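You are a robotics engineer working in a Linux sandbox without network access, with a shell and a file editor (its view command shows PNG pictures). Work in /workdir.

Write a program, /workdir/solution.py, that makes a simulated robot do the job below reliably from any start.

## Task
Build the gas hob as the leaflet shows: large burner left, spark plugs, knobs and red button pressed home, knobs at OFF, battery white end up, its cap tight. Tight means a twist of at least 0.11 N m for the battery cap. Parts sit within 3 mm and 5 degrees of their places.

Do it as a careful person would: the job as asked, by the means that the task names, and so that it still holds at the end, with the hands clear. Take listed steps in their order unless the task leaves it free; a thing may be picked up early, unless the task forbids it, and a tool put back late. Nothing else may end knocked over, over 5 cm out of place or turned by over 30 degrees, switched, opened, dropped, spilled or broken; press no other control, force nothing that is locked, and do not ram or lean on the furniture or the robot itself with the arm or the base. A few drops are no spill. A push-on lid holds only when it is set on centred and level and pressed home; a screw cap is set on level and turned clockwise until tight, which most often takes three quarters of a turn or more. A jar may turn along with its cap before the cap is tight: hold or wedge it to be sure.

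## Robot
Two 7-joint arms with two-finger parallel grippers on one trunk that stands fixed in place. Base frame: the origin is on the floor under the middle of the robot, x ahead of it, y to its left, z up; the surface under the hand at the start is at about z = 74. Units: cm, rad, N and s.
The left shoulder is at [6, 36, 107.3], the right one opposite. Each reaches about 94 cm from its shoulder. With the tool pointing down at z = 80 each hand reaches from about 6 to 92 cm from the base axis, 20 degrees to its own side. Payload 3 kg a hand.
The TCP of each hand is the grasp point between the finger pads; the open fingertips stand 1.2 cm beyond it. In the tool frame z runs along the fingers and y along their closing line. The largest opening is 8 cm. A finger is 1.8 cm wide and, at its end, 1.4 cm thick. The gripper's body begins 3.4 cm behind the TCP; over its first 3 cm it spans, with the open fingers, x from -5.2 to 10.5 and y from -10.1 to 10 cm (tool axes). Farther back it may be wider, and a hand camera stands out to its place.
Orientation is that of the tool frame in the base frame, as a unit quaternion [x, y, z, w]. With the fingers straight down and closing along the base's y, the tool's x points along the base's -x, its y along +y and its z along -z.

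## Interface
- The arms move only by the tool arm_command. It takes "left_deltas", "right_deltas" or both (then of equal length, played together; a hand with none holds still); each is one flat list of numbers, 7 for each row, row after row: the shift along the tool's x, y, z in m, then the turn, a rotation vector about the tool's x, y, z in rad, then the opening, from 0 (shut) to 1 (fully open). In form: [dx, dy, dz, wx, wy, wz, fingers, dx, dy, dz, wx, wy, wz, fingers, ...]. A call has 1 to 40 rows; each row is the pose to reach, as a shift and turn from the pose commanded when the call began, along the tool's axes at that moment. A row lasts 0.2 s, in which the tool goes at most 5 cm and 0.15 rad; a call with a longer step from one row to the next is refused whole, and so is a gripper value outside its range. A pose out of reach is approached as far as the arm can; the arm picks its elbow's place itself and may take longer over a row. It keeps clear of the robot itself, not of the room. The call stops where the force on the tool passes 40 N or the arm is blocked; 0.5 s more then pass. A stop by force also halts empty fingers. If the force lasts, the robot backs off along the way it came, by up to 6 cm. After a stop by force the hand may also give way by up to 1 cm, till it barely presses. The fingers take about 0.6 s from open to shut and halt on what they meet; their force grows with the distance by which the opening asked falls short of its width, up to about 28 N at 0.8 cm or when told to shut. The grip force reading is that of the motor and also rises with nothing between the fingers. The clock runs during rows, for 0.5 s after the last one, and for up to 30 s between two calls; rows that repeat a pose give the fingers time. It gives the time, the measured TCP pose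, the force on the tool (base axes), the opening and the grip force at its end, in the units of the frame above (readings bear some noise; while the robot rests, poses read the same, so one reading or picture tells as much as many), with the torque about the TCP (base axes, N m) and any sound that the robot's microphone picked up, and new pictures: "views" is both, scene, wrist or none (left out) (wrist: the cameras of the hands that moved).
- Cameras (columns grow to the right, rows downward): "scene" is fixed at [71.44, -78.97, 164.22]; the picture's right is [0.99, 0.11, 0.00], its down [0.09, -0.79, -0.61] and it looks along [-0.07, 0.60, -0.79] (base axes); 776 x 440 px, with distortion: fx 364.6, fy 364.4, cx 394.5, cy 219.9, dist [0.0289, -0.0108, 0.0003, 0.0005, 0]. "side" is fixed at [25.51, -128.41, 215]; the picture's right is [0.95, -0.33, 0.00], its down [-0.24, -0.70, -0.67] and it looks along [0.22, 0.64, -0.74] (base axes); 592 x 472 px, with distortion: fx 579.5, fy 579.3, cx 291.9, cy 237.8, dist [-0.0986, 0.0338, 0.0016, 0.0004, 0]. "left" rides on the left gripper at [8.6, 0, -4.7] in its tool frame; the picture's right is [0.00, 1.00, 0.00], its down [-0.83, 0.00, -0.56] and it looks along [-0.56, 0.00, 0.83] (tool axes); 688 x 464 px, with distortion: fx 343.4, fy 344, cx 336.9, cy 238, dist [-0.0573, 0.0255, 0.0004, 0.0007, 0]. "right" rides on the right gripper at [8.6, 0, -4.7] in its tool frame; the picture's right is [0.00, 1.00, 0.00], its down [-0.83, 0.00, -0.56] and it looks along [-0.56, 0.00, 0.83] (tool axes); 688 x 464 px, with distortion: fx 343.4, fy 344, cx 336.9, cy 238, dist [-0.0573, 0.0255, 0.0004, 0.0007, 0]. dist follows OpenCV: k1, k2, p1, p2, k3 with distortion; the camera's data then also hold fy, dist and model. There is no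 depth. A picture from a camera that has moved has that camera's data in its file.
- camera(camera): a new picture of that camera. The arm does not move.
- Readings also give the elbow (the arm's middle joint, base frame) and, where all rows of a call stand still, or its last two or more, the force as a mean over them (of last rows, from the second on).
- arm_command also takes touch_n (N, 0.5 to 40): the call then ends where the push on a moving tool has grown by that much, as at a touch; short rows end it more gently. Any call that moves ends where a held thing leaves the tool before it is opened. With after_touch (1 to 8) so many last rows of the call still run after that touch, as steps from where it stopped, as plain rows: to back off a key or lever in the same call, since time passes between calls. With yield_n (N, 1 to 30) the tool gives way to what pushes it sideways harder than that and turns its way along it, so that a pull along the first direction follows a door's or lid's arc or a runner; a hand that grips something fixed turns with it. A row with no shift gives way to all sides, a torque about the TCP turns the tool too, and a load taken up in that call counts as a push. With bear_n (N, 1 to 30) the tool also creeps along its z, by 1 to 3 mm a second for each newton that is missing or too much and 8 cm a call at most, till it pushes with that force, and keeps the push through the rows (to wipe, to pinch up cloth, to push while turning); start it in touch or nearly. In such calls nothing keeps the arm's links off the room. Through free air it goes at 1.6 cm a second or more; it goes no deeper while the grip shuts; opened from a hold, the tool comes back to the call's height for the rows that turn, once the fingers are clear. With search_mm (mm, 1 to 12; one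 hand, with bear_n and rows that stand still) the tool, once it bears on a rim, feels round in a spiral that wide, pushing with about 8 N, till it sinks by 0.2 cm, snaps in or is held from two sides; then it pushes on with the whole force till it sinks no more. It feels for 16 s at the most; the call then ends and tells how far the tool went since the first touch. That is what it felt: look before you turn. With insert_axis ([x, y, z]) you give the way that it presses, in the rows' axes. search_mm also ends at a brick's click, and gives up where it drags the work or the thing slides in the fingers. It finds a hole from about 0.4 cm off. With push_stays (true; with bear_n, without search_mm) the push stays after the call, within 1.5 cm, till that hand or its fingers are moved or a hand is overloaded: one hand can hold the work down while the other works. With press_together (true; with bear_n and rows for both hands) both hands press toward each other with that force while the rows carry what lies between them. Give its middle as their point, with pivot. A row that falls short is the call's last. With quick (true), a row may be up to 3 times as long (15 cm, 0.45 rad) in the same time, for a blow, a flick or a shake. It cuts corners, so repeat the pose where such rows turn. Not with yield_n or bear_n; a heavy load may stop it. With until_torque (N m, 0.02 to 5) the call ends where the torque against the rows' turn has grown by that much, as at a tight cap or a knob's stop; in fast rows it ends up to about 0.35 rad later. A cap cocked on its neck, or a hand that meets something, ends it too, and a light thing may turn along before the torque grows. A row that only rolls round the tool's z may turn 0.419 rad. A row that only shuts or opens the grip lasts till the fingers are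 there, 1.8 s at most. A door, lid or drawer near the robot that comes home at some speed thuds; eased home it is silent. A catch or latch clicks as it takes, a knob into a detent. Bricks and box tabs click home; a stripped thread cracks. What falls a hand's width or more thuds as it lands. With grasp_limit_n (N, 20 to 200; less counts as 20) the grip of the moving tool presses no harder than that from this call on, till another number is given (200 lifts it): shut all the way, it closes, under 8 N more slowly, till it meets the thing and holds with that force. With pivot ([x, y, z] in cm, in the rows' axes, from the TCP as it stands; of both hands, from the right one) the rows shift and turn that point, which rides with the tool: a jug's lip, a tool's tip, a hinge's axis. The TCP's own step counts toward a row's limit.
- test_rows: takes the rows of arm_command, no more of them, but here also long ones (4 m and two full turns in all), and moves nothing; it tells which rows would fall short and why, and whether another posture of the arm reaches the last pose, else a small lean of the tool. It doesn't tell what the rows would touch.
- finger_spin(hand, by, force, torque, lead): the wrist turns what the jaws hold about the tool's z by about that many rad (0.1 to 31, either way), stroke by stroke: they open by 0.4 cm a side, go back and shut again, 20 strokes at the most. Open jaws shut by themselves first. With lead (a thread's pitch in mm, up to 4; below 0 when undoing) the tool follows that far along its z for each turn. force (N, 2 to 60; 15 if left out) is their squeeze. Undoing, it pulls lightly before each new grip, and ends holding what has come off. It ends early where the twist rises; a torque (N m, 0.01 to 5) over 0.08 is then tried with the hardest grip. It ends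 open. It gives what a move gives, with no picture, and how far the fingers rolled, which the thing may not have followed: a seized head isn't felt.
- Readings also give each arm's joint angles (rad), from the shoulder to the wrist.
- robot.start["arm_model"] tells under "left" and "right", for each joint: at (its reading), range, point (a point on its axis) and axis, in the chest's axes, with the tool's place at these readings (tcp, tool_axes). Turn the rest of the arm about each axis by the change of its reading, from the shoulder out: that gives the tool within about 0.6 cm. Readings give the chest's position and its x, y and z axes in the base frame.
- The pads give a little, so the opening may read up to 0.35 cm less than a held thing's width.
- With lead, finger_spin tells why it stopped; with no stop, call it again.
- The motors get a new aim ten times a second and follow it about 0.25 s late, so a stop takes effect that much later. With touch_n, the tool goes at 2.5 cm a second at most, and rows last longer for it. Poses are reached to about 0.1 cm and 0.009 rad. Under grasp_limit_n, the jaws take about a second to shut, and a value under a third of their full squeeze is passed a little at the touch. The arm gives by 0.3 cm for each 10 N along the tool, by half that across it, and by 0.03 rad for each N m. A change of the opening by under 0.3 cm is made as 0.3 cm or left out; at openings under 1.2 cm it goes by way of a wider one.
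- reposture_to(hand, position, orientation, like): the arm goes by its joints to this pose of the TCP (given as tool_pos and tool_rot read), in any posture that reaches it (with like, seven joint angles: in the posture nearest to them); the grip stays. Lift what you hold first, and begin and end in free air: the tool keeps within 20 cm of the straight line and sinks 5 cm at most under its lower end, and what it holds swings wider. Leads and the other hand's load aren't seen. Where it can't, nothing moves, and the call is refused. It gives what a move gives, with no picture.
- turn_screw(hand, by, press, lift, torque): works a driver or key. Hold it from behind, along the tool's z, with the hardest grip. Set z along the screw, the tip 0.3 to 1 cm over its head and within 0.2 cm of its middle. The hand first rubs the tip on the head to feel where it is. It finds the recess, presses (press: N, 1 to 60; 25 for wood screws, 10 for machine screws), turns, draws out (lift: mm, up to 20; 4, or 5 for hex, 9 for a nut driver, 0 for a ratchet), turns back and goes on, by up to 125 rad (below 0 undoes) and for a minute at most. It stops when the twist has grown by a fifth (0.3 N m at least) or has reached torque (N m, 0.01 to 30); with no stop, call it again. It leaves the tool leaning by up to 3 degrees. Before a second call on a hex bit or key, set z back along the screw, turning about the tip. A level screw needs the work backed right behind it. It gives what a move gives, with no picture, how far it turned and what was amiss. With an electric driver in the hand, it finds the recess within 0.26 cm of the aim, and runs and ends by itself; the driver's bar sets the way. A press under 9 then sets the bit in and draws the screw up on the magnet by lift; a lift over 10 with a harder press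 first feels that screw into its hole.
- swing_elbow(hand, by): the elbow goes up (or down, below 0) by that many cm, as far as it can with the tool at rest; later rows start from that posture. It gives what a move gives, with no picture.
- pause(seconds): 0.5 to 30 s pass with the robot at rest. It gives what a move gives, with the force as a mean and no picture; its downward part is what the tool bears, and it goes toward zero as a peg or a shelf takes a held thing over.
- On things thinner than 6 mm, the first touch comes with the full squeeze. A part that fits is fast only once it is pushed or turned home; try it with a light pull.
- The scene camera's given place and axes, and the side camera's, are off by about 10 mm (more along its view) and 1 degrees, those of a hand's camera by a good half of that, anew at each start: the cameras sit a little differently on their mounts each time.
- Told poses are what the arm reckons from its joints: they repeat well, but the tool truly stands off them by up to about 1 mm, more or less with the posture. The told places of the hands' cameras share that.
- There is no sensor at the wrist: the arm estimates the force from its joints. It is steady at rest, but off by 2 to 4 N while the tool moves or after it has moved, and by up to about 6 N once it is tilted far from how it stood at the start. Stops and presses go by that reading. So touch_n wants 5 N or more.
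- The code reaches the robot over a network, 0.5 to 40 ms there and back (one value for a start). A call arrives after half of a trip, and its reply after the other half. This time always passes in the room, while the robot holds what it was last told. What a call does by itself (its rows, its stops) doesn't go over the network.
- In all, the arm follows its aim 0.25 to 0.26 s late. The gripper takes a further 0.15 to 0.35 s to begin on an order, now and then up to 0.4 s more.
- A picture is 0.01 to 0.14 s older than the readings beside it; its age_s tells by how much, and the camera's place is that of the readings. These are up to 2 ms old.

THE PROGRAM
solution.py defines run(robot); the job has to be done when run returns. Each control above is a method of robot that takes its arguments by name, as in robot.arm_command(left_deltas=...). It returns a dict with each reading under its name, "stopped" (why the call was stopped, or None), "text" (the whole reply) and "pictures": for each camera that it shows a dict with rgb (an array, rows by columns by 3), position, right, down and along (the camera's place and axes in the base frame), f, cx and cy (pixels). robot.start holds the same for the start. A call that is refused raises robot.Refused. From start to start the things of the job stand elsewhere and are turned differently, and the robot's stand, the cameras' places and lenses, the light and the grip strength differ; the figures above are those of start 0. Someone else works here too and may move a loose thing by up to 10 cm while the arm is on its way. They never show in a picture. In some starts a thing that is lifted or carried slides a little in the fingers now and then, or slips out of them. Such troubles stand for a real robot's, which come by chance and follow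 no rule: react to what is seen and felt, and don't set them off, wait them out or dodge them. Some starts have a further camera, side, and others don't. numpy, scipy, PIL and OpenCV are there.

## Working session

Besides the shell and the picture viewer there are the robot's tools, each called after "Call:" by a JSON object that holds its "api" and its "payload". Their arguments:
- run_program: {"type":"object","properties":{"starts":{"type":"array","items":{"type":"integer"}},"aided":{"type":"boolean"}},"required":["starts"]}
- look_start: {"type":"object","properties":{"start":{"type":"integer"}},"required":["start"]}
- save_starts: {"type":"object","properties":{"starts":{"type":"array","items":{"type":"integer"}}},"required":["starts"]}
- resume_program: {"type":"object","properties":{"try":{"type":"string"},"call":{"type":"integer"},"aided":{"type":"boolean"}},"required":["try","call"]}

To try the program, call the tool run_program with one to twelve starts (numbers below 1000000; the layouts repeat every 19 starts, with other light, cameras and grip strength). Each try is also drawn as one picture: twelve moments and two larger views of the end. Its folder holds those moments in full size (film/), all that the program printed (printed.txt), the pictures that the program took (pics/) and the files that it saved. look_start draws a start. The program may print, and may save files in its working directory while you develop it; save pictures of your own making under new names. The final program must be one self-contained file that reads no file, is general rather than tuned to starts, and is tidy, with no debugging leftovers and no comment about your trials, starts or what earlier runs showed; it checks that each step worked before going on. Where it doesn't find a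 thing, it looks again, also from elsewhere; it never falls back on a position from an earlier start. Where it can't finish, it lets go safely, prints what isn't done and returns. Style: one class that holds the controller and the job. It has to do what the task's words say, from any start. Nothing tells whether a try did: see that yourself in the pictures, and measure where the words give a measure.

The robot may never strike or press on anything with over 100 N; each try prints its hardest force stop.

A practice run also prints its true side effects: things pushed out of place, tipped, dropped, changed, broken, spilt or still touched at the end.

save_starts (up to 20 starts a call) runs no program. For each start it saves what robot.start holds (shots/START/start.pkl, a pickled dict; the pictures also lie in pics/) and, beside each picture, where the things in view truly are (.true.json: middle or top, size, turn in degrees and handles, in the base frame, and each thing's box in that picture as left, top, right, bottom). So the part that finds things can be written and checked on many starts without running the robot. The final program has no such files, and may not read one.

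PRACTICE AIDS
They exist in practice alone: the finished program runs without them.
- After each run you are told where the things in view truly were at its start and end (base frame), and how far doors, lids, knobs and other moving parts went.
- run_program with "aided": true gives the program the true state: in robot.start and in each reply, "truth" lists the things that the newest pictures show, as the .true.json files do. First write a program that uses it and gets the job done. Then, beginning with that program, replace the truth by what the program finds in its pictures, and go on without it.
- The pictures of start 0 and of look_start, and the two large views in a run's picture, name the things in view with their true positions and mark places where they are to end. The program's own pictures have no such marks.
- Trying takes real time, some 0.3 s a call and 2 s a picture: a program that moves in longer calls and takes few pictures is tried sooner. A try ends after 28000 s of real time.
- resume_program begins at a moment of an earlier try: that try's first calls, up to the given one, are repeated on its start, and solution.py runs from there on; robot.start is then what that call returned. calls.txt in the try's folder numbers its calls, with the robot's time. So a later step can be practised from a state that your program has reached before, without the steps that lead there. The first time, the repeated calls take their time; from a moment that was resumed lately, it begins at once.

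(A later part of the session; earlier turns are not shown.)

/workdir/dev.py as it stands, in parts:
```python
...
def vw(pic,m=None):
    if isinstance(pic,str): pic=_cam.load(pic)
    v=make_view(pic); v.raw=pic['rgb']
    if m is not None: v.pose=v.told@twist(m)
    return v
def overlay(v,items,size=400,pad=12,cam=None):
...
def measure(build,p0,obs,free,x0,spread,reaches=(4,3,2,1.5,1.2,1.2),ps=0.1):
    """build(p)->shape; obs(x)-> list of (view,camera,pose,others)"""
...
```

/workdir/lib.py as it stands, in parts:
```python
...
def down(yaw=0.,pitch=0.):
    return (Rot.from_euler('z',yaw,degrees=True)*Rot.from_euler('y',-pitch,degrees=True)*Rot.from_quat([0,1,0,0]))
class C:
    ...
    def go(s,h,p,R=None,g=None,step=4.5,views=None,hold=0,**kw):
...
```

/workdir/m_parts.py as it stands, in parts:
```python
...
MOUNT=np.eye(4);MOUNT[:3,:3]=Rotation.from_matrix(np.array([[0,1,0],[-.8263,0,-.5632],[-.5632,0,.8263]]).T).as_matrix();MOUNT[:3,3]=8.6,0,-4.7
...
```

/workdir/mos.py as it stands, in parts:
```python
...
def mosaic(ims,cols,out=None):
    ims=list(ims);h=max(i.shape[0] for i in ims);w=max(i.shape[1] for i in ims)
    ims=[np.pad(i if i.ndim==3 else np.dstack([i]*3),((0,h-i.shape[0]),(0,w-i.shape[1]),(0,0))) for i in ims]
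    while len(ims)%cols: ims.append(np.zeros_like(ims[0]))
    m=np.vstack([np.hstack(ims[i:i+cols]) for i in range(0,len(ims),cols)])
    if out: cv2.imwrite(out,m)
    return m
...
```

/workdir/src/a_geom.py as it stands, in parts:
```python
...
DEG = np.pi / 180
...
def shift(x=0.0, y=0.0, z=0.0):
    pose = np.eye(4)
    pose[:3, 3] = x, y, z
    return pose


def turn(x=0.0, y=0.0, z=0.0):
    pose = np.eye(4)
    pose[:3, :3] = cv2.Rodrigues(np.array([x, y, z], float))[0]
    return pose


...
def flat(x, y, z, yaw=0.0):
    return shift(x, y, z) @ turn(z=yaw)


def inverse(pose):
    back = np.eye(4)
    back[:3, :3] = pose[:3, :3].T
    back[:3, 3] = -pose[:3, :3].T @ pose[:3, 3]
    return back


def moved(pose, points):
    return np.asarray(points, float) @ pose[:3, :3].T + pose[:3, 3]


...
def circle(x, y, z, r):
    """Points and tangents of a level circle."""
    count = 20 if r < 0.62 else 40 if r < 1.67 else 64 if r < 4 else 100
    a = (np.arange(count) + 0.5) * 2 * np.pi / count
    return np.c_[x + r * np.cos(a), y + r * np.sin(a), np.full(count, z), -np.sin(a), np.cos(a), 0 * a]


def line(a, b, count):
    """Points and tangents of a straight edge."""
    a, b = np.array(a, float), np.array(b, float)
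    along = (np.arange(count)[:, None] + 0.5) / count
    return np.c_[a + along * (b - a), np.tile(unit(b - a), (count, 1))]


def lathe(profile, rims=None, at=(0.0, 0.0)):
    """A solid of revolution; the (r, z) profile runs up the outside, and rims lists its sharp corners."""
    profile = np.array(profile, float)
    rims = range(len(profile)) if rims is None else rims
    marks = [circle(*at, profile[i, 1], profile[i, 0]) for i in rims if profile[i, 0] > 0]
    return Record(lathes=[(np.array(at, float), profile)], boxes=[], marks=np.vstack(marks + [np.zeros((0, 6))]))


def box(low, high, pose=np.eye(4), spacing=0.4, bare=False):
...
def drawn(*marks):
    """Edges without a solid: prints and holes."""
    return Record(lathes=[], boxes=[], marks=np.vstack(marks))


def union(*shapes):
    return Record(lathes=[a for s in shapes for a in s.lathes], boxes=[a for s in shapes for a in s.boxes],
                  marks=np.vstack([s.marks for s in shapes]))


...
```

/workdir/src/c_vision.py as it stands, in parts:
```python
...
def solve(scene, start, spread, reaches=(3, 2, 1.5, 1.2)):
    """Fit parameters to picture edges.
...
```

View /workdir/v/a.png

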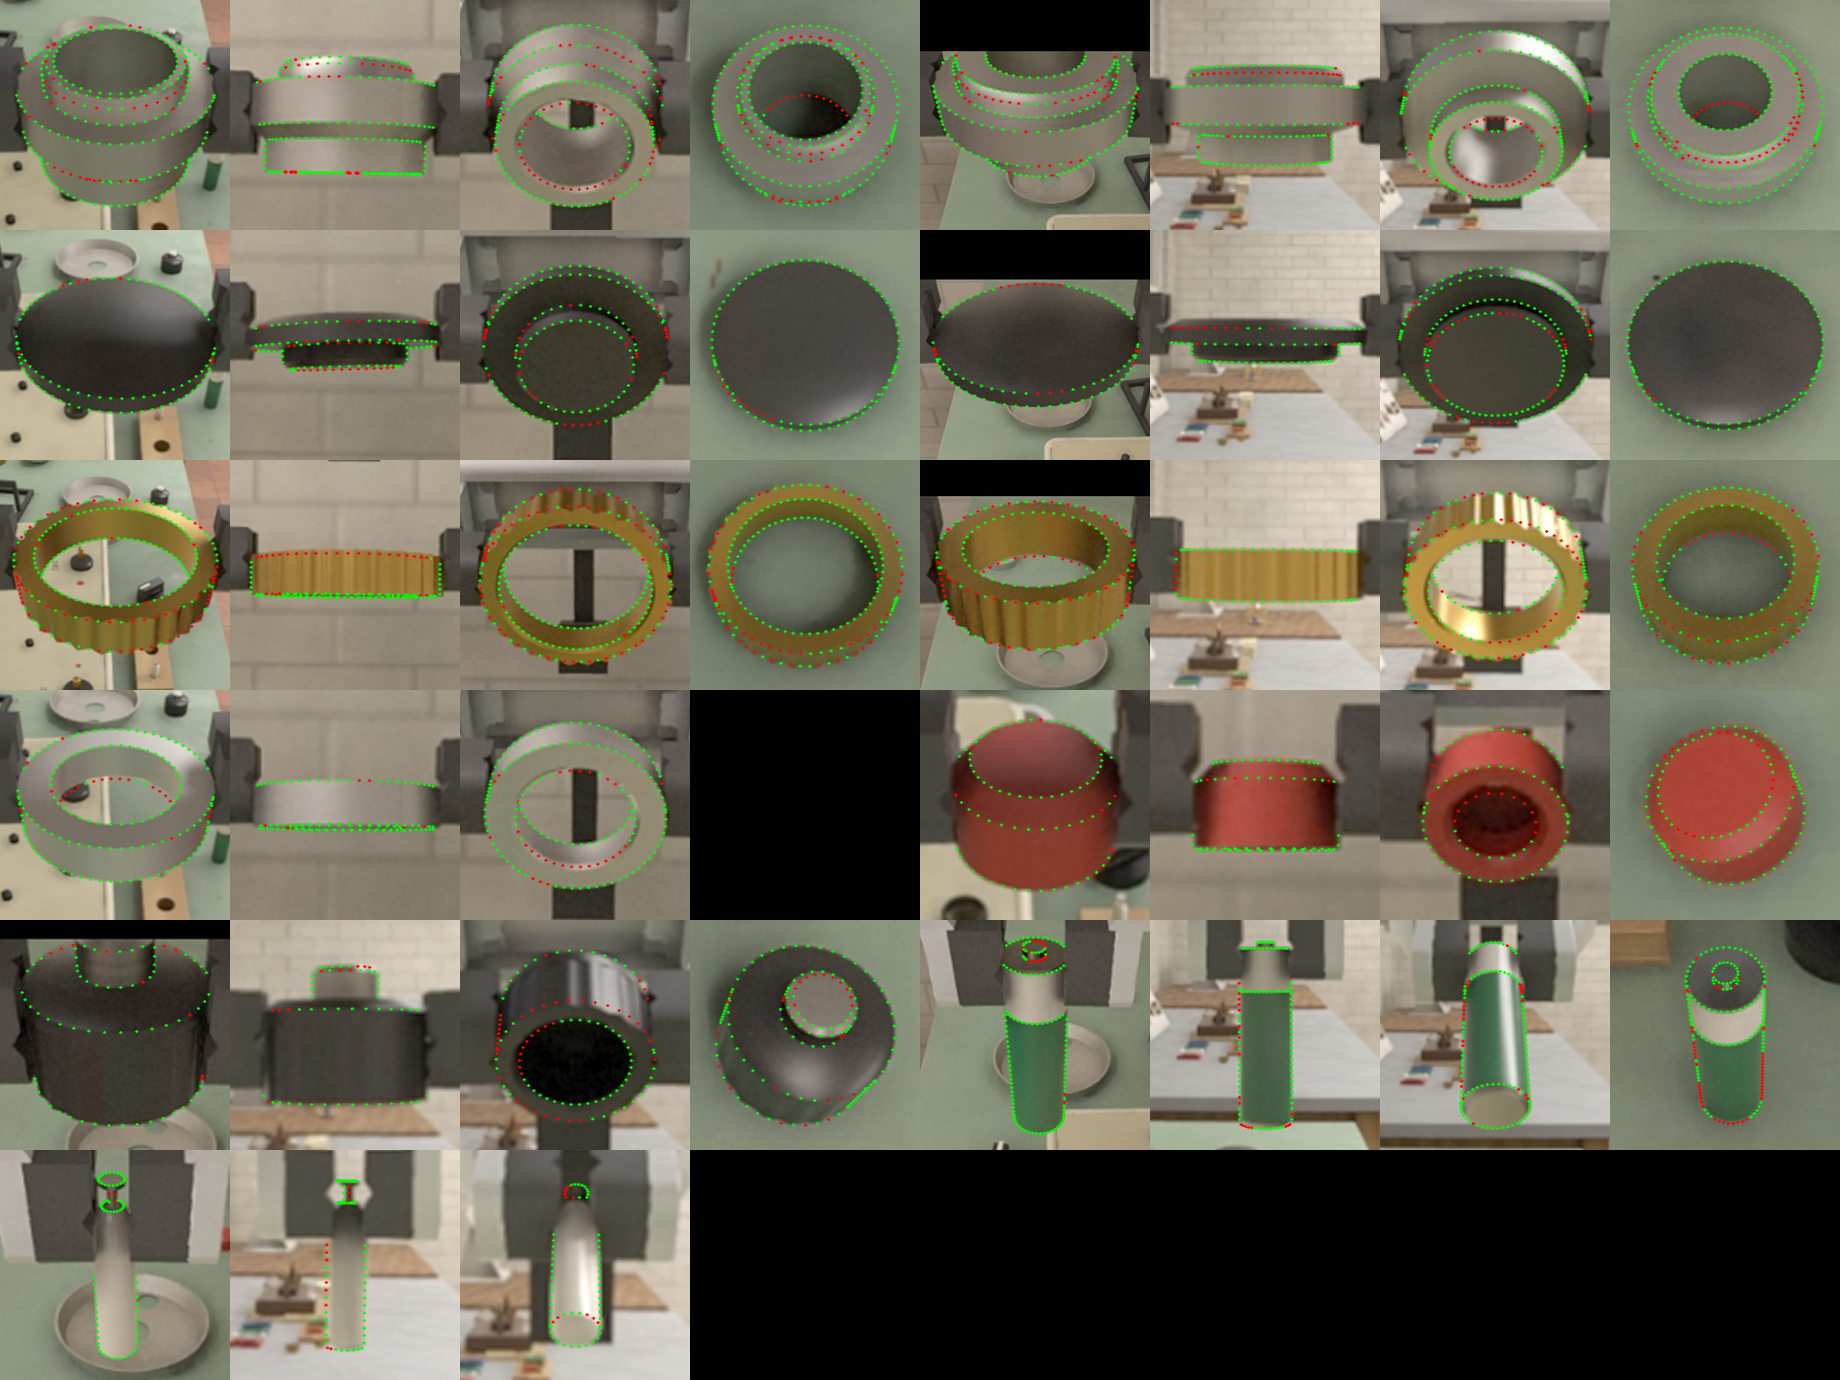

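```bash
cd /workdir; cat > m_more.py <<'E'
from m_parts import *
R5=lambda n:vw(f'runs/005_start4/pics/{n}_right.png',M['right'])
R3=lambda n,h='right':vw(f'runs/003_start4/pics/{n:03d}_{h}.png',M[h])
R4=lambda n,h='right':vw(f'runs/004_start4/pics/{n:03d}_{h}.png',M[h])
def bowl(p):
    g=Record(**p);return union(lathe([(g.ri,0),(g.r0,0),(g.r1,g.h),(g.r2,g.h),(g.r3,g.t),(g.ri,g.t)],(1,2,3,4,5)),drawn(circle(g.u,0,g.t,g.rh)))
def sup(p):
    g=Record(**p);S=[]
    for k in range(4):
        T=turn(z=k*np.pi/2);S+=[box((g.i,-g.o,0),(g.o,g.o,g.h),T),box((g.ui,-g.w,g.h),(g.o,g.w,g.z),T),box((g.e,-g.w,g.z),(g.o,g.w,g.top),T)]
    return union(*S)
def knob(p):
    g=Record(**p);return union(lathe([(0,0),(g.r,0),(g.r,g.h),(g.r2,g.h2),(0,g.h2)]),box((-g.l,-g.w,g.h2),(g.l,g.w,g.top),spacing=.2),drawn(line((g.a,g.m,g.top),(g.b,g.m,g.top),6),line((g.a,-g.m,g.top),(g.b,-g.m,g.top),6),line((g.a,g.m,g.top),(g.a,-g.m,g.top),2),line((g.b,g.m,g.top),(g.b,-g.m,g.top),2)))
def block(p):
    g=Record(**p);return union(box((-g.w,-g.l,0),(g.w,g.l,g.h)),drawn(circle(0,0,g.h,g.r),circle(0,g.v,g.h,g.r2),circle(0,-g.v,g.h,g.r2)))
ims=[]
for b,p,V,s in ((bowl,dict(ri=1.27,r0=4.8,r1=5.45,h=1.4,r2=5.25,r3=4.65,t=.15,u=3.7,rh=.85),[R5(236),R5(239),R5(242),R3(44)],(47.8,-44.6,89)),
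  (sup,dict(i=6.3,o=7.,h=.7,ui=6.3,w=.3,z=4.6,top=5.4,e=2.),[R5(246),R5(249),R5(252),R3(56)],(66.4,-40.9,171)),
  (knob,dict(r=1.6,h=.6,r2=1.45,h2=.8,l=1.6,w=.45,top=2.4,a=.2,b=1.5,m=.15),[R3(59,'left'),R4(19),R4(47,'left'),R4(7)],(40.9,6.5,84)),
  (block,dict(w=1.5,l=5.,h=1.6,r=.75,v=3.6,r2=.42),[R3(34),R4(17),R4(19),R4(21)],(41.0,-10.4,2))):
    obs=lambda x:[(v,shift(*x[3+3*i:6+3*i])@v.pose,flat(s[0]+x[0],s[1]+x[1],74,s[2]*DEG+x[2]),()) for i,v in enumerate(V)]
    sp=[.2,.2,.1]+[.03]*12;sh=b(p)
    x=solve(lambda x:[(v,c,sh,H,o) for v,c,H,o in obs(x)],np.zeros(15),sp,(8,5,3,2))
    x,p=measure(b,p,obs,list(p),x,sp,(6,4,3,2,1.5,1.2,1.2),.3);print('    ',x[:3].round(3))
    ims+=[overlay(v,[(b(p),H,())],330,cam=c) for v,c,H,_ in obs(x)]
for v,w in ((R4(19),8),(R4(47,'left'),8),(R4(85,'left'),0)):
    T=v.told@inverse(MOUNT)
    for s in ((1,-1) if v is not None and w and len(ims)<17 else (1,)):
        ims.append(overlay(v,[(box((-.875,min(s*w/2,s*(w/2+.95)),-.62),(.875,max(s*w/2,s*(w/2+.95)),1.2),spacing=.2),T,())],330,pad=25))
mosaic(ims,4,'v/a.png')
E
python3 m_more.py
```

```text
   ri=1.267(0.01) r0=4.962(0.02) r1=5.358(0.01) h=1.396(0.02) r2=5.358(0.01) r3=4.826(0.01) t=0.220(0.02) u=3.679(0.01) rh=0.883(0.01) | w 0.75
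     [-0.08   0.058  0.005]
   i=6.303(0.01) o=6.990(0.01) h=0.750(0.01) ui=6.297(0.01) w=0.296(0.00) z=4.381(0.01) top=5.233(0.01) e=2.017(0.01) | w 0.55
     [-0.006 -0.04   0.001]
   r=1.732(0.01) h=0.795(0.02) r2=1.563(0.02) h2=1.194(0.03) l=1.596(0.01) w=0.541(0.01) top=2.498(0.02) a=0.209(0.03) b=1.620(0.04) m=0.174(0.01) | w 0.43
     [ 0.013 -0.035  0.002]
   w=1.781(0.01) l=5.161(0.01) h=1.550(0.03) r=0.773(0.00) v=3.580(0.01) r2=0.467(0.01) | w 0.64
     [-0.047  0.041 -0.007]
```

View /workdir/v/a.png

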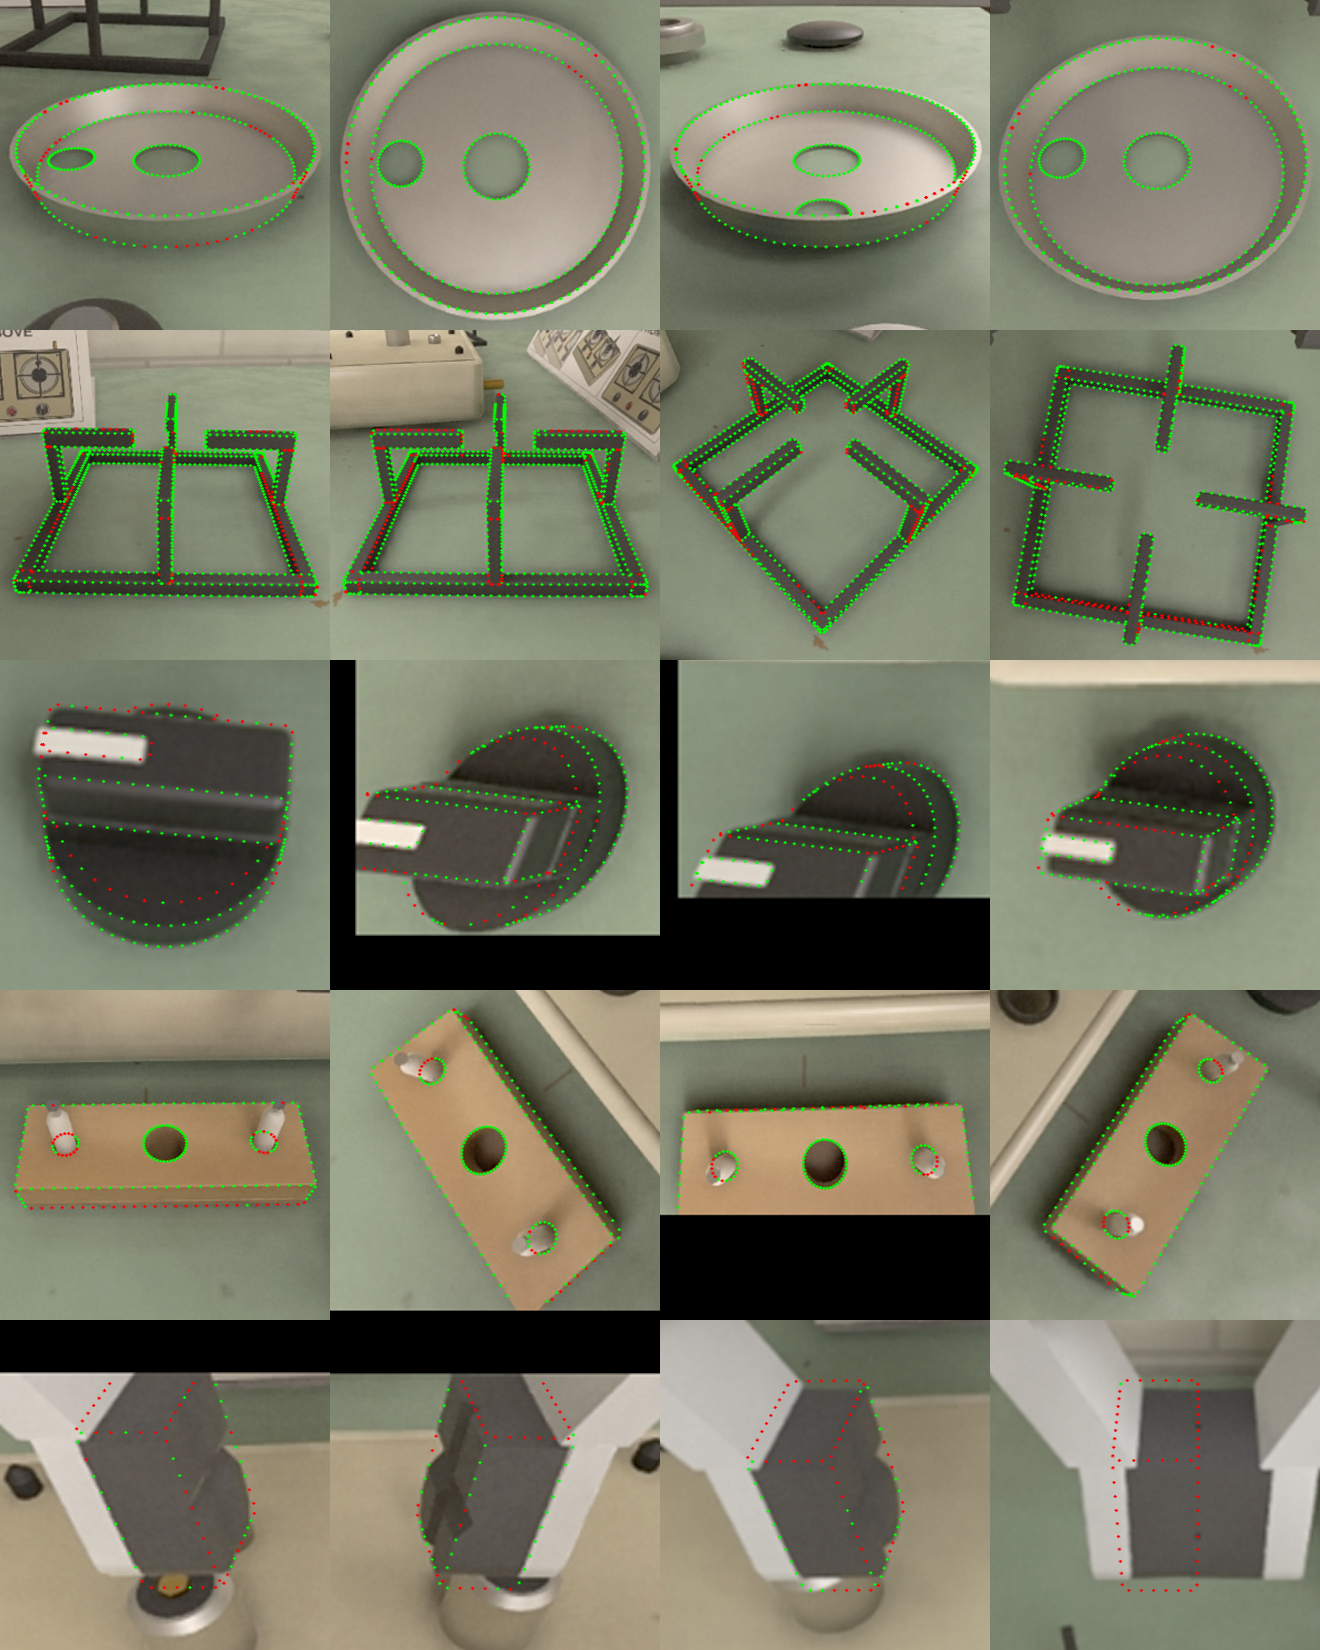

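```bash
cd /workdir
cat > src/b_models.py <<'E'
# ---------------------------------------------------------------- the robot's hand

HANDS = {"left": 1, "right": -1}
DOWN = np.diag([-1.0, 1.0, -1.0, 1.0])
MOUNT = shift(8.6, 0, -4.7) @ turn(y=-0.5982) @ turn(z=np.pi / 2)
FULL_OPENING = 8.0
FINGERTIP = 1.2


def aim(yaw=0.0, tilt=0.0, roll=0.0):
    """Tool orientation; a positive tilt points the fingers away from the camera's side."""
    return turn(z=yaw) @ turn(y=-tilt) @ turn(x=roll) @ DOWN


def finger_blocks(opening):
    gap = opening / 2
    blocks = [((-0.9, gap, -0.7), (0.9, gap + 1.45, FINGERTIP)),
              ((-1.0, gap + 0.7, -1.7), (1.0, gap + 2.1, -0.7)),
              ((-1.1, gap + 1.2, -3.4), (1.1, gap + 2.75, -1.7))]
    return blocks + [((a[0], -b[1], a[2]), (b[0], -a[1], b[2])) for a, b in blocks]


def finger_screen(opening):
    return union(*[box(np.subtract(a, 0.05), np.add(b, 0.05), bare=True) for a, b in finger_blocks(opening)])


BODY_BLOCKS = [((-2.2, -10.2, -5.0), (2.2, 10.2, -3.4)), ((-3.2, -10.4, -11.0), (3.2, 10.4, -5.0)),
               ((-5.4, -2.2, -8.5), (-2.8, 2.2, -4.2)), ((7.0, -1.8, -8.5), (11.0, 1.8, -4.2)),
               ((3.0, -0.8, -10.0), (8.0, 0.8, -6.5)), ((-6.0, -6.0, -26.0), (6.0, 6.0, -10.0))]

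# ---------------------------------------------------------------- the hob and its parts

# The hob's frame lies on its top plate between the burners, with x to the back and y to the left.
PLATE = 6.2
BURNER, SOCKET, SPINDLE, PEG = 8.8, 3.7, -10.39, 5.82


def hob_model():
    pieces = [lathe([(0.79, 0), (1.01, 0), (1.01, 0.36), (0.9, 0.54), (0.79, 0.54)], (0, 1, 2, 4), (SPINDLE, 0))]
    for y in (BURNER, -BURNER):
        pieces += [lathe([(0, 0), (0.385, 0), (0.385, 0.38), (0.14, 0.69), (0, 0.69)], (1, 3), (a * PEG, y + b * PEG))
                   for a in (-1, 1) for b in (-1, 1)]
        pieces += [lathe([(0, 0), (1.2, 0), (1.2, 1.59), (0.88, 1.81), (0, 1.81)], None, (0, y)),
                   lathe([(0, 0), (0.65, 0), (0.65, 0.64), (0.56, 0.81), (0.5, 0.81), (0.36, 0.66), (0.36, 0.1),
                          (0, 0.1)], (1, 4), (SOCKET, y)),
                   lathe([(0, 0), (1.29, 0), (1.29, 0.52), (1.1, 0.7), (0.3, 0.7), (0.3, 2.08), (0.2, 2.18), (0, 2.18)],
                         (1, 2, 4, 5), (SPINDLE, y)),
                   drawn(circle(SPINDLE, y + 3.15, 0, 0.37), circle(SPINDLE, y - 3.15, 0, 0.21))]
    return union(*pieces)


HOB = hob_model()


E
cat > col.py <<'E'
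exec(open('/workdir/src/a_geom.py').read());exec(open('/workdir/src/b_models.py').read())
import pickle,time
exec(open('/workdir/lib.py').read())
def run(robot):
    c=C(robot);t0=time.time()
    hob=[t for t in robot.start['truth'] if t['name']=='gas hob'][0]
    H=flat(*hob['centre'][:2],80.2,(hob['yaw']+90)*DEG)@shift(1.56,0,0)
    out=[]
    def shot(h,tag,P,g=1):
        R=Rot.from_matrix(P[:3,:3])
        r=c.go(h,P[:3,3],R,g=g,hold=2,views='wrist')
        e=np.linalg.norm(np.array(r[h+'_tool_pos'])-P[:3,3])
        if e>.4 or r['stopped']:print(h,tag,'short',round(e,1),r['stopped'])
        r.pop('truth',None);pic=r['pictures'][h];r['pictures']=None
        pic=dict(pic);pic['rgb']=cv2.imencode('.png',pic['rgb'])[1]
        out.append((h,tag,r,pic))
    def look(t,d,yaw,tilt):
        A=aim(yaw*DEG,tilt*DEG);Cm=A@MOUNT
        return shift(*(np.array(t)-Cm[:3,2]*d-Cm[:3,3]))@A
    c.go('left',[40,45,110],down())
    shot('right','over',shift(54,-5,114)@aim(0,-10*DEG))
    for h,s in (('right',-1),('left',1)):
        for k,(u,v,d,yaw,tilt,g) in enumerate(((-3,4,22,0,0,1),(-4,4,20,70,-10,.55),(-3,5,22,150,-10,.25),(-6,6,17,80,22,1),(-7,5,17,20,-30,1),(-3,5,22,-55,-10,.8),(-7,4,17,0,22,.4))):
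            shot(h,f'cal{k}',look(moved(H,[u,v*s,0]),d,-s*yaw,tilt),g)
        for k,(x,y) in enumerate(((44,14),(44,44),(68,46),(66,26))):
            shot(h,f'sur{k}',shift(x,y*s,104)@aim(0,-20*DEG))
        c.go(h,[40,45*s,110],down())
    pickle.dump(out,open('data.pkl','wb'));print('wall',time.time()-t0)
E
cp col.py solution.py; python3 -c "
exec(open('src/a_geom.py').read());exec(open('src/b_models.py').read());print(MOUNT.round(4))"
```

```text
[[ 0.     -0.8264 -0.5632  8.6   ]
 [ 1.      0.      0.      0.    ]
 [ 0.     -0.5632  0.8264 -4.7   ]
 [ 0.      0.      0.      1.    ]]
```

Call:
{"api": "run_program", "payload": {"starts": [0,1,2,3], "aided": true}}

```text
start 0: the program ran to its end; ended at 67 s after 26 calls; force stops 0; side effects: none; picture: runs/006_start0/film.png
truly, at the start (base frame, cm): gas hob middle [78.9, -4.2, 78.2], turned -87.0 degrees; drip bowl middle [53.1, 20.8, 74.7], turned -58.0 degrees; large burner base middle [83.6, -50.7, 75.2], turned -83.0 degrees; large flame ring middle [86.8, 47.2, 74.5], turned -146.0 degrees; large burner cap middle [70.6, -36.1, 74.6], turned 159.0 degrees; pan support middle [75.6, 23.8, 76.7], turned 1.0 degrees; knob bezel middle [59.7, 34.2, 74.4], turned 85.0 degrees; drip bowl middle [57.4, -35.5, 74.7], turned 111.0 degrees; small burner base middle [65.2, 46.7, 75.2], turned 95.0 degrees; small flame ring middle [61.6, -57.3, 74.5], turned 30.0 degrees; small burner cap middle [78.4, 38.2, 74.6], turned -104.0 degrees; pan support middle [84.3, -36.8, 76.7], turned -79.0 degrees; knob bezel middle [58.6, -21.5, 74.4], turned -116.0 degrees; igniter battery middle [48.4, -1.8, 76.5], turned -154.0 degrees; spark plug middle [54.0, -3.3, 76.1], turned -74.0 degrees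; hob knob middle [52.6, 6.8, 75.2], turned -98.0 degrees
truly, at the end (base frame, cm): gas hob middle [78.9, -4.2, 78.2], turned -87.0 degrees; drip bowl middle [53.1, 20.8, 74.7], turned -58.0 degrees; large burner base middle [83.6, -50.7, 75.2], turned -83.0 degrees; large flame ring middle [86.8, 47.2, 74.5], turned -146.0 degrees; large burner cap middle [70.6, -36.1, 74.6], turned 159.0 degrees; pan support middle [75.6, 23.8, 76.7], turned 1.0 degrees; knob bezel middle [59.7, 34.2, 74.4], turned 85.0 degrees; drip bowl middle [57.4, -35.5, 74.7], turned 111.0 degrees; small burner base middle [65.2, 46.7, 75.2], turned 95.0 degrees; small flame ring middle [61.6, -57.3, 74.5], turned 30.0 degrees; small burner cap middle [78.4, 38.2, 74.6], turned -104.0 degrees; pan support middle [84.3, -36.8, 76.7], turned -79.0 degrees; knob bezel middle [58.6, -21.5, 74.4], turned -116.0 degrees; igniter battery middle [48.4, -1.8, 76.5], turned -154.0 degrees; spark plug middle [54.0, -3.3, 76.1], turned -74.0 degrees; hob knob middle [52.6, 6.8, 75.2], turned -98.0 degrees
right cal4 short 2.3 None
left cal1 short 0.8 None
left cal4 short 3.4 None
left cal5 short 5.3 None
wall 91.21754693984985

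start 1: the program ran to its end; ended at 66 s after 26 calls; force stops 0; side effects: none; picture: runs/006_start1/film.png
truly, at the start (base frame, cm): gas hob middle [68.8, -1.0, 78.2], turned -94.0 degrees; drip bowl middle [55.5, 28.9, 74.7], turned -91.0 degrees; large burner base middle [85.9, -52.8, 75.2], turned -134.0 degrees; large flame ring middle [76.0, 45.2, 74.5], turned 129.0 degrees; large burner cap middle [57.7, -49.1, 74.6], turned 70.0 degrees; pan support middle [78.5, 29.0, 76.7], turned 169.0 degrees; knob bezel middle [48.1, 39.6, 74.4], turned 13.0 degrees; drip bowl middle [60.0, -28.7, 74.7], turned 97.0 degrees; small burner base middle [62.3, 50.3, 75.2], turned -37.0 degrees; small flame ring middle [67.4, -44.3, 74.5], turned 15.0 degrees; small burner cap middle [62.6, 42.9, 74.6], turned -4.0 degrees; pan support middle [83.0, -35.7, 76.7], turned 152.0 degrees; knob bezel middle [48.0, -22.0, 74.4], turned 12.0 degrees; igniter battery middle [44.7, 7.3, 76.5], turned 122.0 degrees; spark plug middle [49.4, 3.1, 76.1], turned -89.0 degrees; hob knob middle [48.7, 18.3, 75.2], turned 30.0 degrees
truly, at the end (base frame, cm): gas hob middle [68.8, -1.0, 78.2], turned -94.0 degrees; drip bowl middle [55.5, 28.9, 74.7], turned -91.0 degrees; large burner base middle [85.9, -52.8, 75.2], turned -134.0 degrees; large flame ring middle [76.0, 45.2, 74.5], turned 129.0 degrees; large burner cap middle [57.7, -49.1, 74.6], turned 70.0 degrees; pan support middle [78.5, 29.0, 76.7], turned 169.0 degrees; knob bezel middle [48.1, 39.6, 74.4], turned 13.0 degrees; drip bowl middle [60.0, -28.7, 74.7], turned 97.0 degrees; small burner base middle [62.3, 50.3, 75.2], turned -37.0 degrees; small flame ring middle [67.4, -44.3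, 74.5], turned 15.0 degrees; small burner cap middle [62.6, 42.9, 74.6], turned -4.0 degrees; pan support middle [83.0, -35.7, 76.7], turned 152.0 degrees; knob bezel middle [48.0, -22.0, 74.4], turned 12.0 degrees; igniter battery middle [44.7, 7.3, 76.5], turned 122.0 degrees; spark plug middle [49.4, 3.1, 76.1], turned -89.0 degrees; hob knob middle [48.7, 18.3, 75.2], turned 30.0 degrees
wall 89.89118719100952

start 2: the program ran to its end; ended at 65 s after 26 calls; force stops 0; side effects: none; picture: runs/006_start2/film.png
truly, at the start (base frame, cm): gas hob middle [64.1, 4.2, 78.2], turned -83.0 degrees; drip bowl middle [49.7, 30.9, 74.7], turned 3.0 degrees; large burner base middle [61.0, -39.0, 75.2], turned 172.0 degrees; large flame ring middle [74.1, 45.8, 74.5], turned -144.0 degrees; large burner cap middle [49.7, -45.3, 74.6], turned 151.0 degrees; pan support middle [65.5, 32.6, 76.7], turned -93.0 degrees; knob bezel middle [46.6, -11.0, 74.4], turned 98.0 degrees; drip bowl middle [42.9, -26.5, 74.7], turned -127.0 degrees; small burner base middle [80.3, 32.5, 75.2], turned 147.0 degrees; small flame ring middle [79.1, -36.5, 74.5], turned -132.0 degrees; small burner cap middle [61.6, 60.9, 74.6], turned -157.0 degrees; pan support middle [65.8, -24.1, 76.7], turned -92.0 degrees; knob bezel middle [40.6, -8.3, 74.4], turned 179.0 degrees; igniter battery middle [40.1, 16.7, 76.5], turned -61.0 degrees; spark plug middle [46.7, 8.3, 76.1], turned -90.0 degrees; hob knob middle [41.1, 8.2, 75.2], turned 113.0 degrees
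truly, at the end (base frame, cm): gas hob middle [64.1, 4.2, 78.2], turned -83.0 degrees; drip bowl middle [49.7, 30.9, 74.7], turned 3.0 degrees; large burner base middle [61.0, -39.0, 75.2], turned 172.0 degrees; large flame ring middle [74.1, 45.8, 74.5], turned -144.0 degrees; large burner cap middle [49.7, -45.3, 74.6], turned 151.0 degrees; pan support middle [65.5, 32.6, 76.7], turned -93.0 degrees; knob bezel middle [46.6, -11.0, 74.4], turned 98.0 degrees; drip bowl middle [42.9, -26.5, 74.7], turned -127.0 degrees; small burner base middle [80.3, 32.5, 75.2], turned 147.0 degrees; small flame ring middle [79.1, -36.5, 74.5], turned -132.0 degrees; small burner cap middle [61.6, 60.9, 74.6], turned -157.0 degrees; pan support middle [65.8, -24.1, 76.7], turned -92.0 degrees; knob bezel middle [40.6, -8.3, 74.4], turned 179.0 degrees; igniter battery middle [40.1, 16.7, 76.5], turned -61.0 degrees; spark plug middle [46.7, 8.3, 76.1], turned -90.0 degrees; hob knob middle [41.1, 8.2, 75.2], turned 113.0 degrees
wall 88.98892831802368

start 3: the program ran to its end; ended at 71 s after 26 calls; force stops 0; side effects: none; picture: runs/006_start3/film.png
truly, at the start (base frame, cm): gas hob middle [72.1, -15.4, 78.2], turned -81.0 degrees; drip bowl middle [53.3, 17.9, 74.7], turned 174.0 degrees; large burner base middle [79.1, -59.2, 75.2], turned -159.0 degrees; large flame ring middle [64.7, 34.4, 74.5], turned 91.0 degrees; large burner cap middle [59.2, -55.7, 74.6], turned -104.0 degrees; pan support middle [74.2, 19.0, 76.7], turned -99.0 degrees; knob bezel middle [51.0, 5.3, 74.4], turned -171.0 degrees; drip bowl middle [54.3, -43.1, 74.7], turned 3.0 degrees; small burner base middle [80.8, 35.6, 75.2], turned 50.0 degrees; small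 flame ring middle [88.0, -57.5, 74.5], turned 92.0 degrees; small burner cap middle [55.3, 32.8, 74.6], turned 50.0 degrees; pan support middle [73.3, -44.7, 76.7], turned -94.0 degrees; knob bezel middle [51.3, -68.5, 74.4], turned -150.0 degrees; igniter battery middle [50.7, -15.6, 76.5], turned -177.0 degrees; spark plug middle [54.2, -3.7, 76.1], turned -96.0 degrees; hob knob middle [46.0, -6.5, 75.2], turned -10.0 degrees
truly, at the end (base frame, cm): gas hob middle [72.1, -15.4, 78.2], turned -81.0 degrees; drip bowl middle [53.3, 17.9, 74.7], turned 174.0 degrees; large burner base middle [79.1, -59.2, 75.2], turned -159.0 degrees; large flame ring middle [64.7, 34.4, 74.5], turned 91.0 degrees; large burner cap middle [59.2, -55.7, 74.6], turned -104.0 degrees; pan support middle [74.2, 19.0, 76.7], turned -99.0 degrees; knob bezel middle [51.0, 5.3, 74.4], turned -171.0 degrees; drip bowl middle [54.3, -43.1, 74.7], turned 3.0 degrees; small burner base middle [80.8, 35.6, 75.2], turned 50.0 degrees; small flame ring middle [88.0, -57.5, 74.5], turned 92.0 degrees; small burner cap middle [55.3, 32.8, 74.6], turned 50.0 degrees; pan support middle [73.3, -44.7, 76.7], turned -94.0 degrees; knob bezel middle [51.3, -68.5, 74.4], turned -150.0 degrees; igniter battery middle [50.7, -15.6, 76.5], turned -177.0 degrees; spark plug middle [54.2, -3.7, 76.1], turned -96.0 degrees; hob knob middle [46.0, -6.5, 75.2], turned -10.0 degrees
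left cal1 short 0.9 None
left cal4 short 3.2 None
wall 106.26142311096191
```

```bash
cd /workdir; du -sh runs; df -h /workdir | tail -1
```

```text
219M	runs
/dev/vda        252G  1.7G   80G   3% /
```

Call:
{"api": "run_program", "payload": {"starts": [5,7,12,15,16], "aided": true}}

```text
start 5: the program ran to its end; ended at 66 s after 26 calls; force stops 0; side effects: none; picture: runs/007_start5/film.png
truly, at the start (base frame, cm): gas hob middle [59.1, -8.9, 78.2], turned -91.0 degrees; drip bowl middle [44.5, 19.8, 74.7], turned 115.0 degrees; large burner base middle [61.6, -54.2, 75.2], turned -92.0 degrees; large flame ring middle [66.6, 44.8, 74.5], turned 147.0 degrees; large burner cap middle [49.8, -51.2, 74.6], turned -156.0 degrees; pan support middle [68.2, 23.1, 76.7], turned 31.0 degrees; knob bezel middle [39.8, 7.6, 74.4], turned -78.0 degrees; drip bowl middle [45.6, -36.7, 74.7], turned -3.0 degrees; small burner base middle [54.4, 34.5, 75.2], turned -79.0 degrees; small flame ring middle [72.3, -54.8, 74.5], turned 137.0 degrees; small burner cap middle [41.4, 35.0, 74.6], turned -93.0 degrees; pan support middle [65.1, -39.2, 76.7], turned -133.0 degrees; knob bezel middle [39.9, -26.4, 74.4], turned -88.0 degrees; igniter battery middle [40.8, -17.1, 76.5], turned 80.0 degrees; hob knob middle [42.6, 1.1, 75.2], turned -137.0 degrees; hob knob middle [36.5, -19.4, 75.2], turned 13.0 degrees
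truly, at the end (base frame, cm): gas hob middle [59.1, -8.9, 78.2], turned -91.0 degrees; drip bowl middle [44.5, 19.8, 74.7], turned 115.0 degrees; large burner base middle [61.6, -54.2, 75.2], turned -92.0 degrees; large flame ring middle [66.6, 44.8, 74.5], turned 147.0 degrees; large burner cap middle [49.8, -51.2, 74.6], turned -156.0 degrees; pan support middle [68.2, 23.1, 76.7], turned 31.0 degrees; knob bezel middle [39.8, 7.6, 74.4], turned -78.0 degrees; drip bowl middle [45.6, -36.7, 74.7], turned -3.0 degrees; small burner base middle [54.4, 34.5, 75.2], turned -79.0 degrees; small flame ring middle [72.3, -54.8, 74.5], turned 137.0 degrees; small burner cap middle [41.4, 35.0, 74.6], turned -93.0 degrees; pan support middle [65.1, -39.2, 76.7], turned -133.0 degrees; knob bezel middle [39.9, -26.4, 74.4], turned -88.0 degrees; igniter battery middle [40.8, -17.1, 76.5], turned 80.0 degrees; hob knob middle [42.6, 1.1, 75.2], turned -137.0 degrees; spark plug middle [36.4, -9.4, 76.1], turned -85.0 degrees
wall 91.62253665924072

start 7: the program ran to its end; ended at 67 s after 26 calls; force stops 0; side effects: none; picture: runs/007_start7/film.png
truly, at the start (base frame, cm): gas hob middle [67.7, 5.4, 78.2], turned -95.0 degrees; drip bowl middle [43.0, 32.9, 74.7], turned -121.0 degrees; large burner base middle [82.9, -27.5, 75.2], turned 125.0 degrees; large flame ring middle [62.9, 55.6, 74.5], turned -41.0 degrees; large burner cap middle [57.3, -44.1, 74.6], turned 32.0 degrees; pan support middle [69.7, 33.5, 76.7], turned -95.0 degrees; knob bezel middle [54.6, 53.4, 74.4], turned 51.0 degrees; drip bowl middle [51.7, -23.7, 74.7], turned -18.0 degrees; small burner base middle [85.4, 44.1, 75.2], turned -100.0 degrees; small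 flame ring middle [78.7, -17.6, 74.5], turned -177.0 degrees; small burner cap middle [57.1, 45.2, 74.6], turned -174.0 degrees; pan support middle [67.5, -24.0, 76.7], turned -87.0 degrees; knob bezel middle [42.5, -11.1, 74.4], turned -4.0 degrees; igniter battery middle [51.3, 5.4, 76.5], turned 15.0 degrees; spark plug middle [45.6, 4.7, 76.1], turned -88.0 degrees; hob knob middle [46.7, 20.5, 75.2], turned 65.0 degrees
truly, at the end (base frame, cm): gas hob middle [67.7, 5.4, 78.2], turned -95.0 degrees; drip bowl middle [43.0, 32.9, 74.7], turned -121.0 degrees; large burner base middle [82.9, -27.5, 75.2], turned 125.0 degrees; large flame ring middle [62.9, 55.6, 74.5], turned -41.0 degrees; large burner cap middle [57.3, -44.1, 74.6], turned 32.0 degrees; pan support middle [69.7, 33.5, 76.7], turned -95.0 degrees; knob bezel middle [54.6, 53.4, 74.4], turned 51.0 degrees; drip bowl middle [51.7, -23.7, 74.7], turned -18.0 degrees; small burner base middle [85.4, 44.1, 75.2], turned -100.0 degrees; small flame ring middle [78.7, -17.6, 74.5], turned -177.0 degrees; small burner cap middle [57.1, 45.2, 74.6], turned -174.0 degrees; pan support middle [67.5, -24.0, 76.7], turned -87.0 degrees; knob bezel middle [42.5, -11.1, 74.4], turned -4.0 degrees; igniter battery middle [51.3, 5.4, 76.5], turned 15.0 degrees; spark plug middle [45.6, 4.7, 76.1], turned -88.0 degrees; hob knob middle [46.7, 20.5, 75.2], turned 65.0 degrees
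right cal4 short 0.4 None
wall 89.14906311035156

start 12: the program ran to its end; ended at 65 s after 26 calls; force stops 0; side effects: none; picture: runs/007_start12/film.png
truly, at the start (base frame, cm): gas hob middle [58.6, 1.4, 78.2], turned -92.0 degrees; drip bowl middle [39.3, 27.7, 74.7], turned 5.0 degrees; large burner base middle [72.1, -37.8, 75.2], turned 30.0 degrees; large flame ring middle [33.0, 46.5, 74.5], turned 62.0 degrees; large burner cap middle [36.4, -52.1, 74.6], turned 22.0 degrees; pan support middle [59.1, 36.3, 76.7], turned -71.0 degrees; knob bezel middle [41.1, 12.5, 74.4], turned -100.0 degrees; drip bowl middle [42.6, -25.7, 74.7], turned -13.0 degrees; small burner base middle [72.3, 44.0, 75.2], turned 164.0 degrees; small flame ring middle [46.1, -55.4, 74.5], turned -69.0 degrees; small burner cap middle [48.9, 54.6, 74.6], turned -19.0 degrees; pan support middle [59.5, -27.9, 76.7], turned -93.0 degrees; knob bezel middle [31.3, -18.8, 74.4], turned 18.0 degrees; igniter battery middle [30.4, -4.1, 76.5], turned -9.0 degrees; spark plug middle [35.9, -3.0, 76.1], turned -84.0 degrees; hob knob middle [34.6, 16.9, 75.2], turned -97.0 degrees
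truly, at the end (base frame, cm): gas hob middle [58.6, 1.4, 78.2], turned -92.0 degrees; drip bowl middle [39.3, 27.7, 74.7], turned 5.0 degrees; large burner base middle [72.1, -37.8, 75.2], turned 30.0 degrees; large flame ring middle [33.0, 46.5, 74.5], turned 62.0 degrees; large burner cap middle [36.4, -52.1, 74.6], turned 22.0 degrees; pan support middle [59.1, 36.3, 76.7], turned -71.0 degrees; knob bezel middle [41.1, 12.5, 74.4], turned -100.0 degrees; drip bowl middle [42.6, -25.7, 74.7], turned -13.0 degrees; small burner base middle [72.3, 44.0, 75.2], turned 164.0 degrees; small flame ring middle [46.1, -55.4, 74.5], turned -69.0 degrees; small burner cap middle [48.9, 54.6, 74.6], turned -19.0 degrees; pan support middle [59.5, -27.9, 76.7], turned -93.0 degrees; knob bezel middle [31.3, -18.8, 74.4], turned 18.0 degrees; igniter battery middle [30.4, -4.1, 76.5], turned -9.0 degrees; spark plug middle [35.9, -3.0, 76.1], turned -84.0 degrees; hob knob middle [34.6, 16.9, 75.2], turned -97.0 degrees
wall 100.41529703140259

start 15: the program ran to its end; ended at 65 s after 26 calls; force stops 0; side effects: none; picture: runs/007_start15/film.png
truly, at the start (base frame, cm): gas hob middle [64.6, 0.2, 78.2], turned -90.0 degrees; drip bowl middle [45.6, 27.9, 74.7], turned 36.0 degrees; large burner base middle [58.0, -50.1, 75.2], turned -85.0 degrees; large flame ring middle [57.2, 57.9, 74.5], turned 103.0 degrees; large burner cap middle [46.6, -44.5, 74.6], turned -113.0 degrees; pan support middle [69.0, 30.7, 76.7], turned -178.0 degrees; knob bezel middle [37.7, 41.6, 74.4], turned 117.0 degrees; drip bowl middle [46.1, -31.4, 74.7], turned -35.0 degrees; small burner base middle [68.3, 45.1, 75.2], turned -58.0 degrees; small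 flame ring middle [48.4, -54.4, 74.5], turned -142.0 degrees; small burner cap middle [46.6, 48.0, 74.6], turned -107.0 degrees; pan support middle [68.1, -34.9, 76.7], turned 19.0 degrees; knob bezel middle [36.9, -12.1, 74.4], turned 157.0 degrees; igniter battery middle [43.4, -10.6, 76.5], turned -43.0 degrees; hob knob middle [37.1, 12.0, 75.2], turned -7.0 degrees; hob knob middle [49.3, -13.6, 75.2], turned -2.0 degrees
truly, at the end (base frame, cm): gas hob middle [64.6, 0.2, 78.2], turned -90.0 degrees; drip bowl middle [45.6, 27.9, 74.7], turned 36.0 degrees; large burner base middle [58.0, -50.1, 75.2], turned -85.0 degrees; large flame ring middle [57.2, 57.9, 74.5], turned 103.0 degrees; large burner cap middle [46.6, -44.5, 74.6], turned -113.0 degrees; pan support middle [69.0, 30.7, 76.7], turned -178.0 degrees; knob bezel middle [37.7, 41.6, 74.4], turned 117.0 degrees; drip bowl middle [46.1, -31.4, 74.7], turned -35.0 degrees; small burner base middle [68.3, 45.1, 75.2], turned -58.0 degrees; small flame ring middle [48.4, -54.4, 74.5], turned -142.0 degrees; small burner cap middle [46.6, 48.0, 74.6], turned -107.0 degrees; pan support middle [68.1, -34.9, 76.7], turned 19.0 degrees; knob bezel middle [36.9, -12.1, 74.4], turned 157.0 degrees; igniter battery middle [43.4, -10.6, 76.5], turned -43.0 degrees; hob knob middle [37.1, 12.0, 75.2], turned -7.0 degrees; hob knob middle [49.3, -13.6, 75.2], turned -2.0 degrees
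wall 92.02630615234375

start 16: the program ran to its end; ended at 66 s after 26 calls; force stops 0; side effects: none; picture: runs/007_start16/film.png
truly, at the start (base frame, cm): gas hob middle [62.4, 0.3, 78.2], turned -94.0 degrees; drip bowl middle [48.6, 29.9, 74.7], turned -89.0 degrees; large burner base middle [62.9, -48.4, 75.2], turned -143.0 degrees; large flame ring middle [42.0, 49.9, 74.5], turned -94.0 degrees; large burner cap middle [49.0, -47.4, 74.6], turned -64.0 degrees; pan support middle [60.2, 51.5, 76.7], turned -4.0 degrees; knob bezel middle [60.0, 32.6, 74.4], turned 56.0 degrees; drip bowl middle [36.7, -29.1, 74.7], turned -123.0 degrees; small burner base middle [82.0, 39.9, 75.2], turned 124.0 degrees; small flame ring middle [53.3, -36.4, 74.5], turned -147.0 degrees; small burner cap middle [45.2, 42.7, 74.6], turned -86.0 degrees; pan support middle [71.5, -31.8, 76.7], turned -156.0 degrees; knob bezel middle [49.0, -25.1, 74.4], turned -146.0 degrees; igniter battery middle [45.9, 9.4, 76.5], turned 147.0 degrees; spark plug middle [40.5, 3.6, 76.1], turned -90.0 degrees; hob knob middle [44.9, 19.0, 75.2], turned -134.0 degrees
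truly, at the end (base frame, cm): gas hob middle [62.4, 0.3, 78.2], turned -94.0 degrees; drip bowl middle [48.6, 29.9, 74.7], turned -89.0 degrees; large burner base middle [62.9, -48.4, 75.2], turned -143.0 degrees; large flame ring middle [42.0, 49.9, 74.5], turned -94.0 degrees; large burner cap middle [49.0, -47.4, 74.6], turned -64.0 degrees; pan support middle [60.2, 51.5, 76.7], turned -4.0 degrees; knob bezel middle [60.0, 32.6, 74.4], turned 56.0 degrees; drip bowl middle [36.7, -29.1, 74.7], turned -123.0 degrees; small burner base middle [82.0, 39.9, 75.2], turned 124.0 degrees; small flame ring middle [53.3, -36.4, 74.5], turned -147.0 degrees; small burner cap middle [45.2, 42.7, 74.6], turned -86.0 degrees; pan support middle [71.5, -31.8, 76.7], turned -156.0 degrees; knob bezel middle [49.0, -25.1, 74.4], turned -146.0 degrees; igniter battery middle [45.9, 9.4, 76.5], turned 147.0 degrees; spark plug middle [40.5, 3.6, 76.1], turned -90.0 degrees; hob knob middle [44.9, 19.0, 75.2], turned -134.0 degrees
wall 90.4180736541748
```

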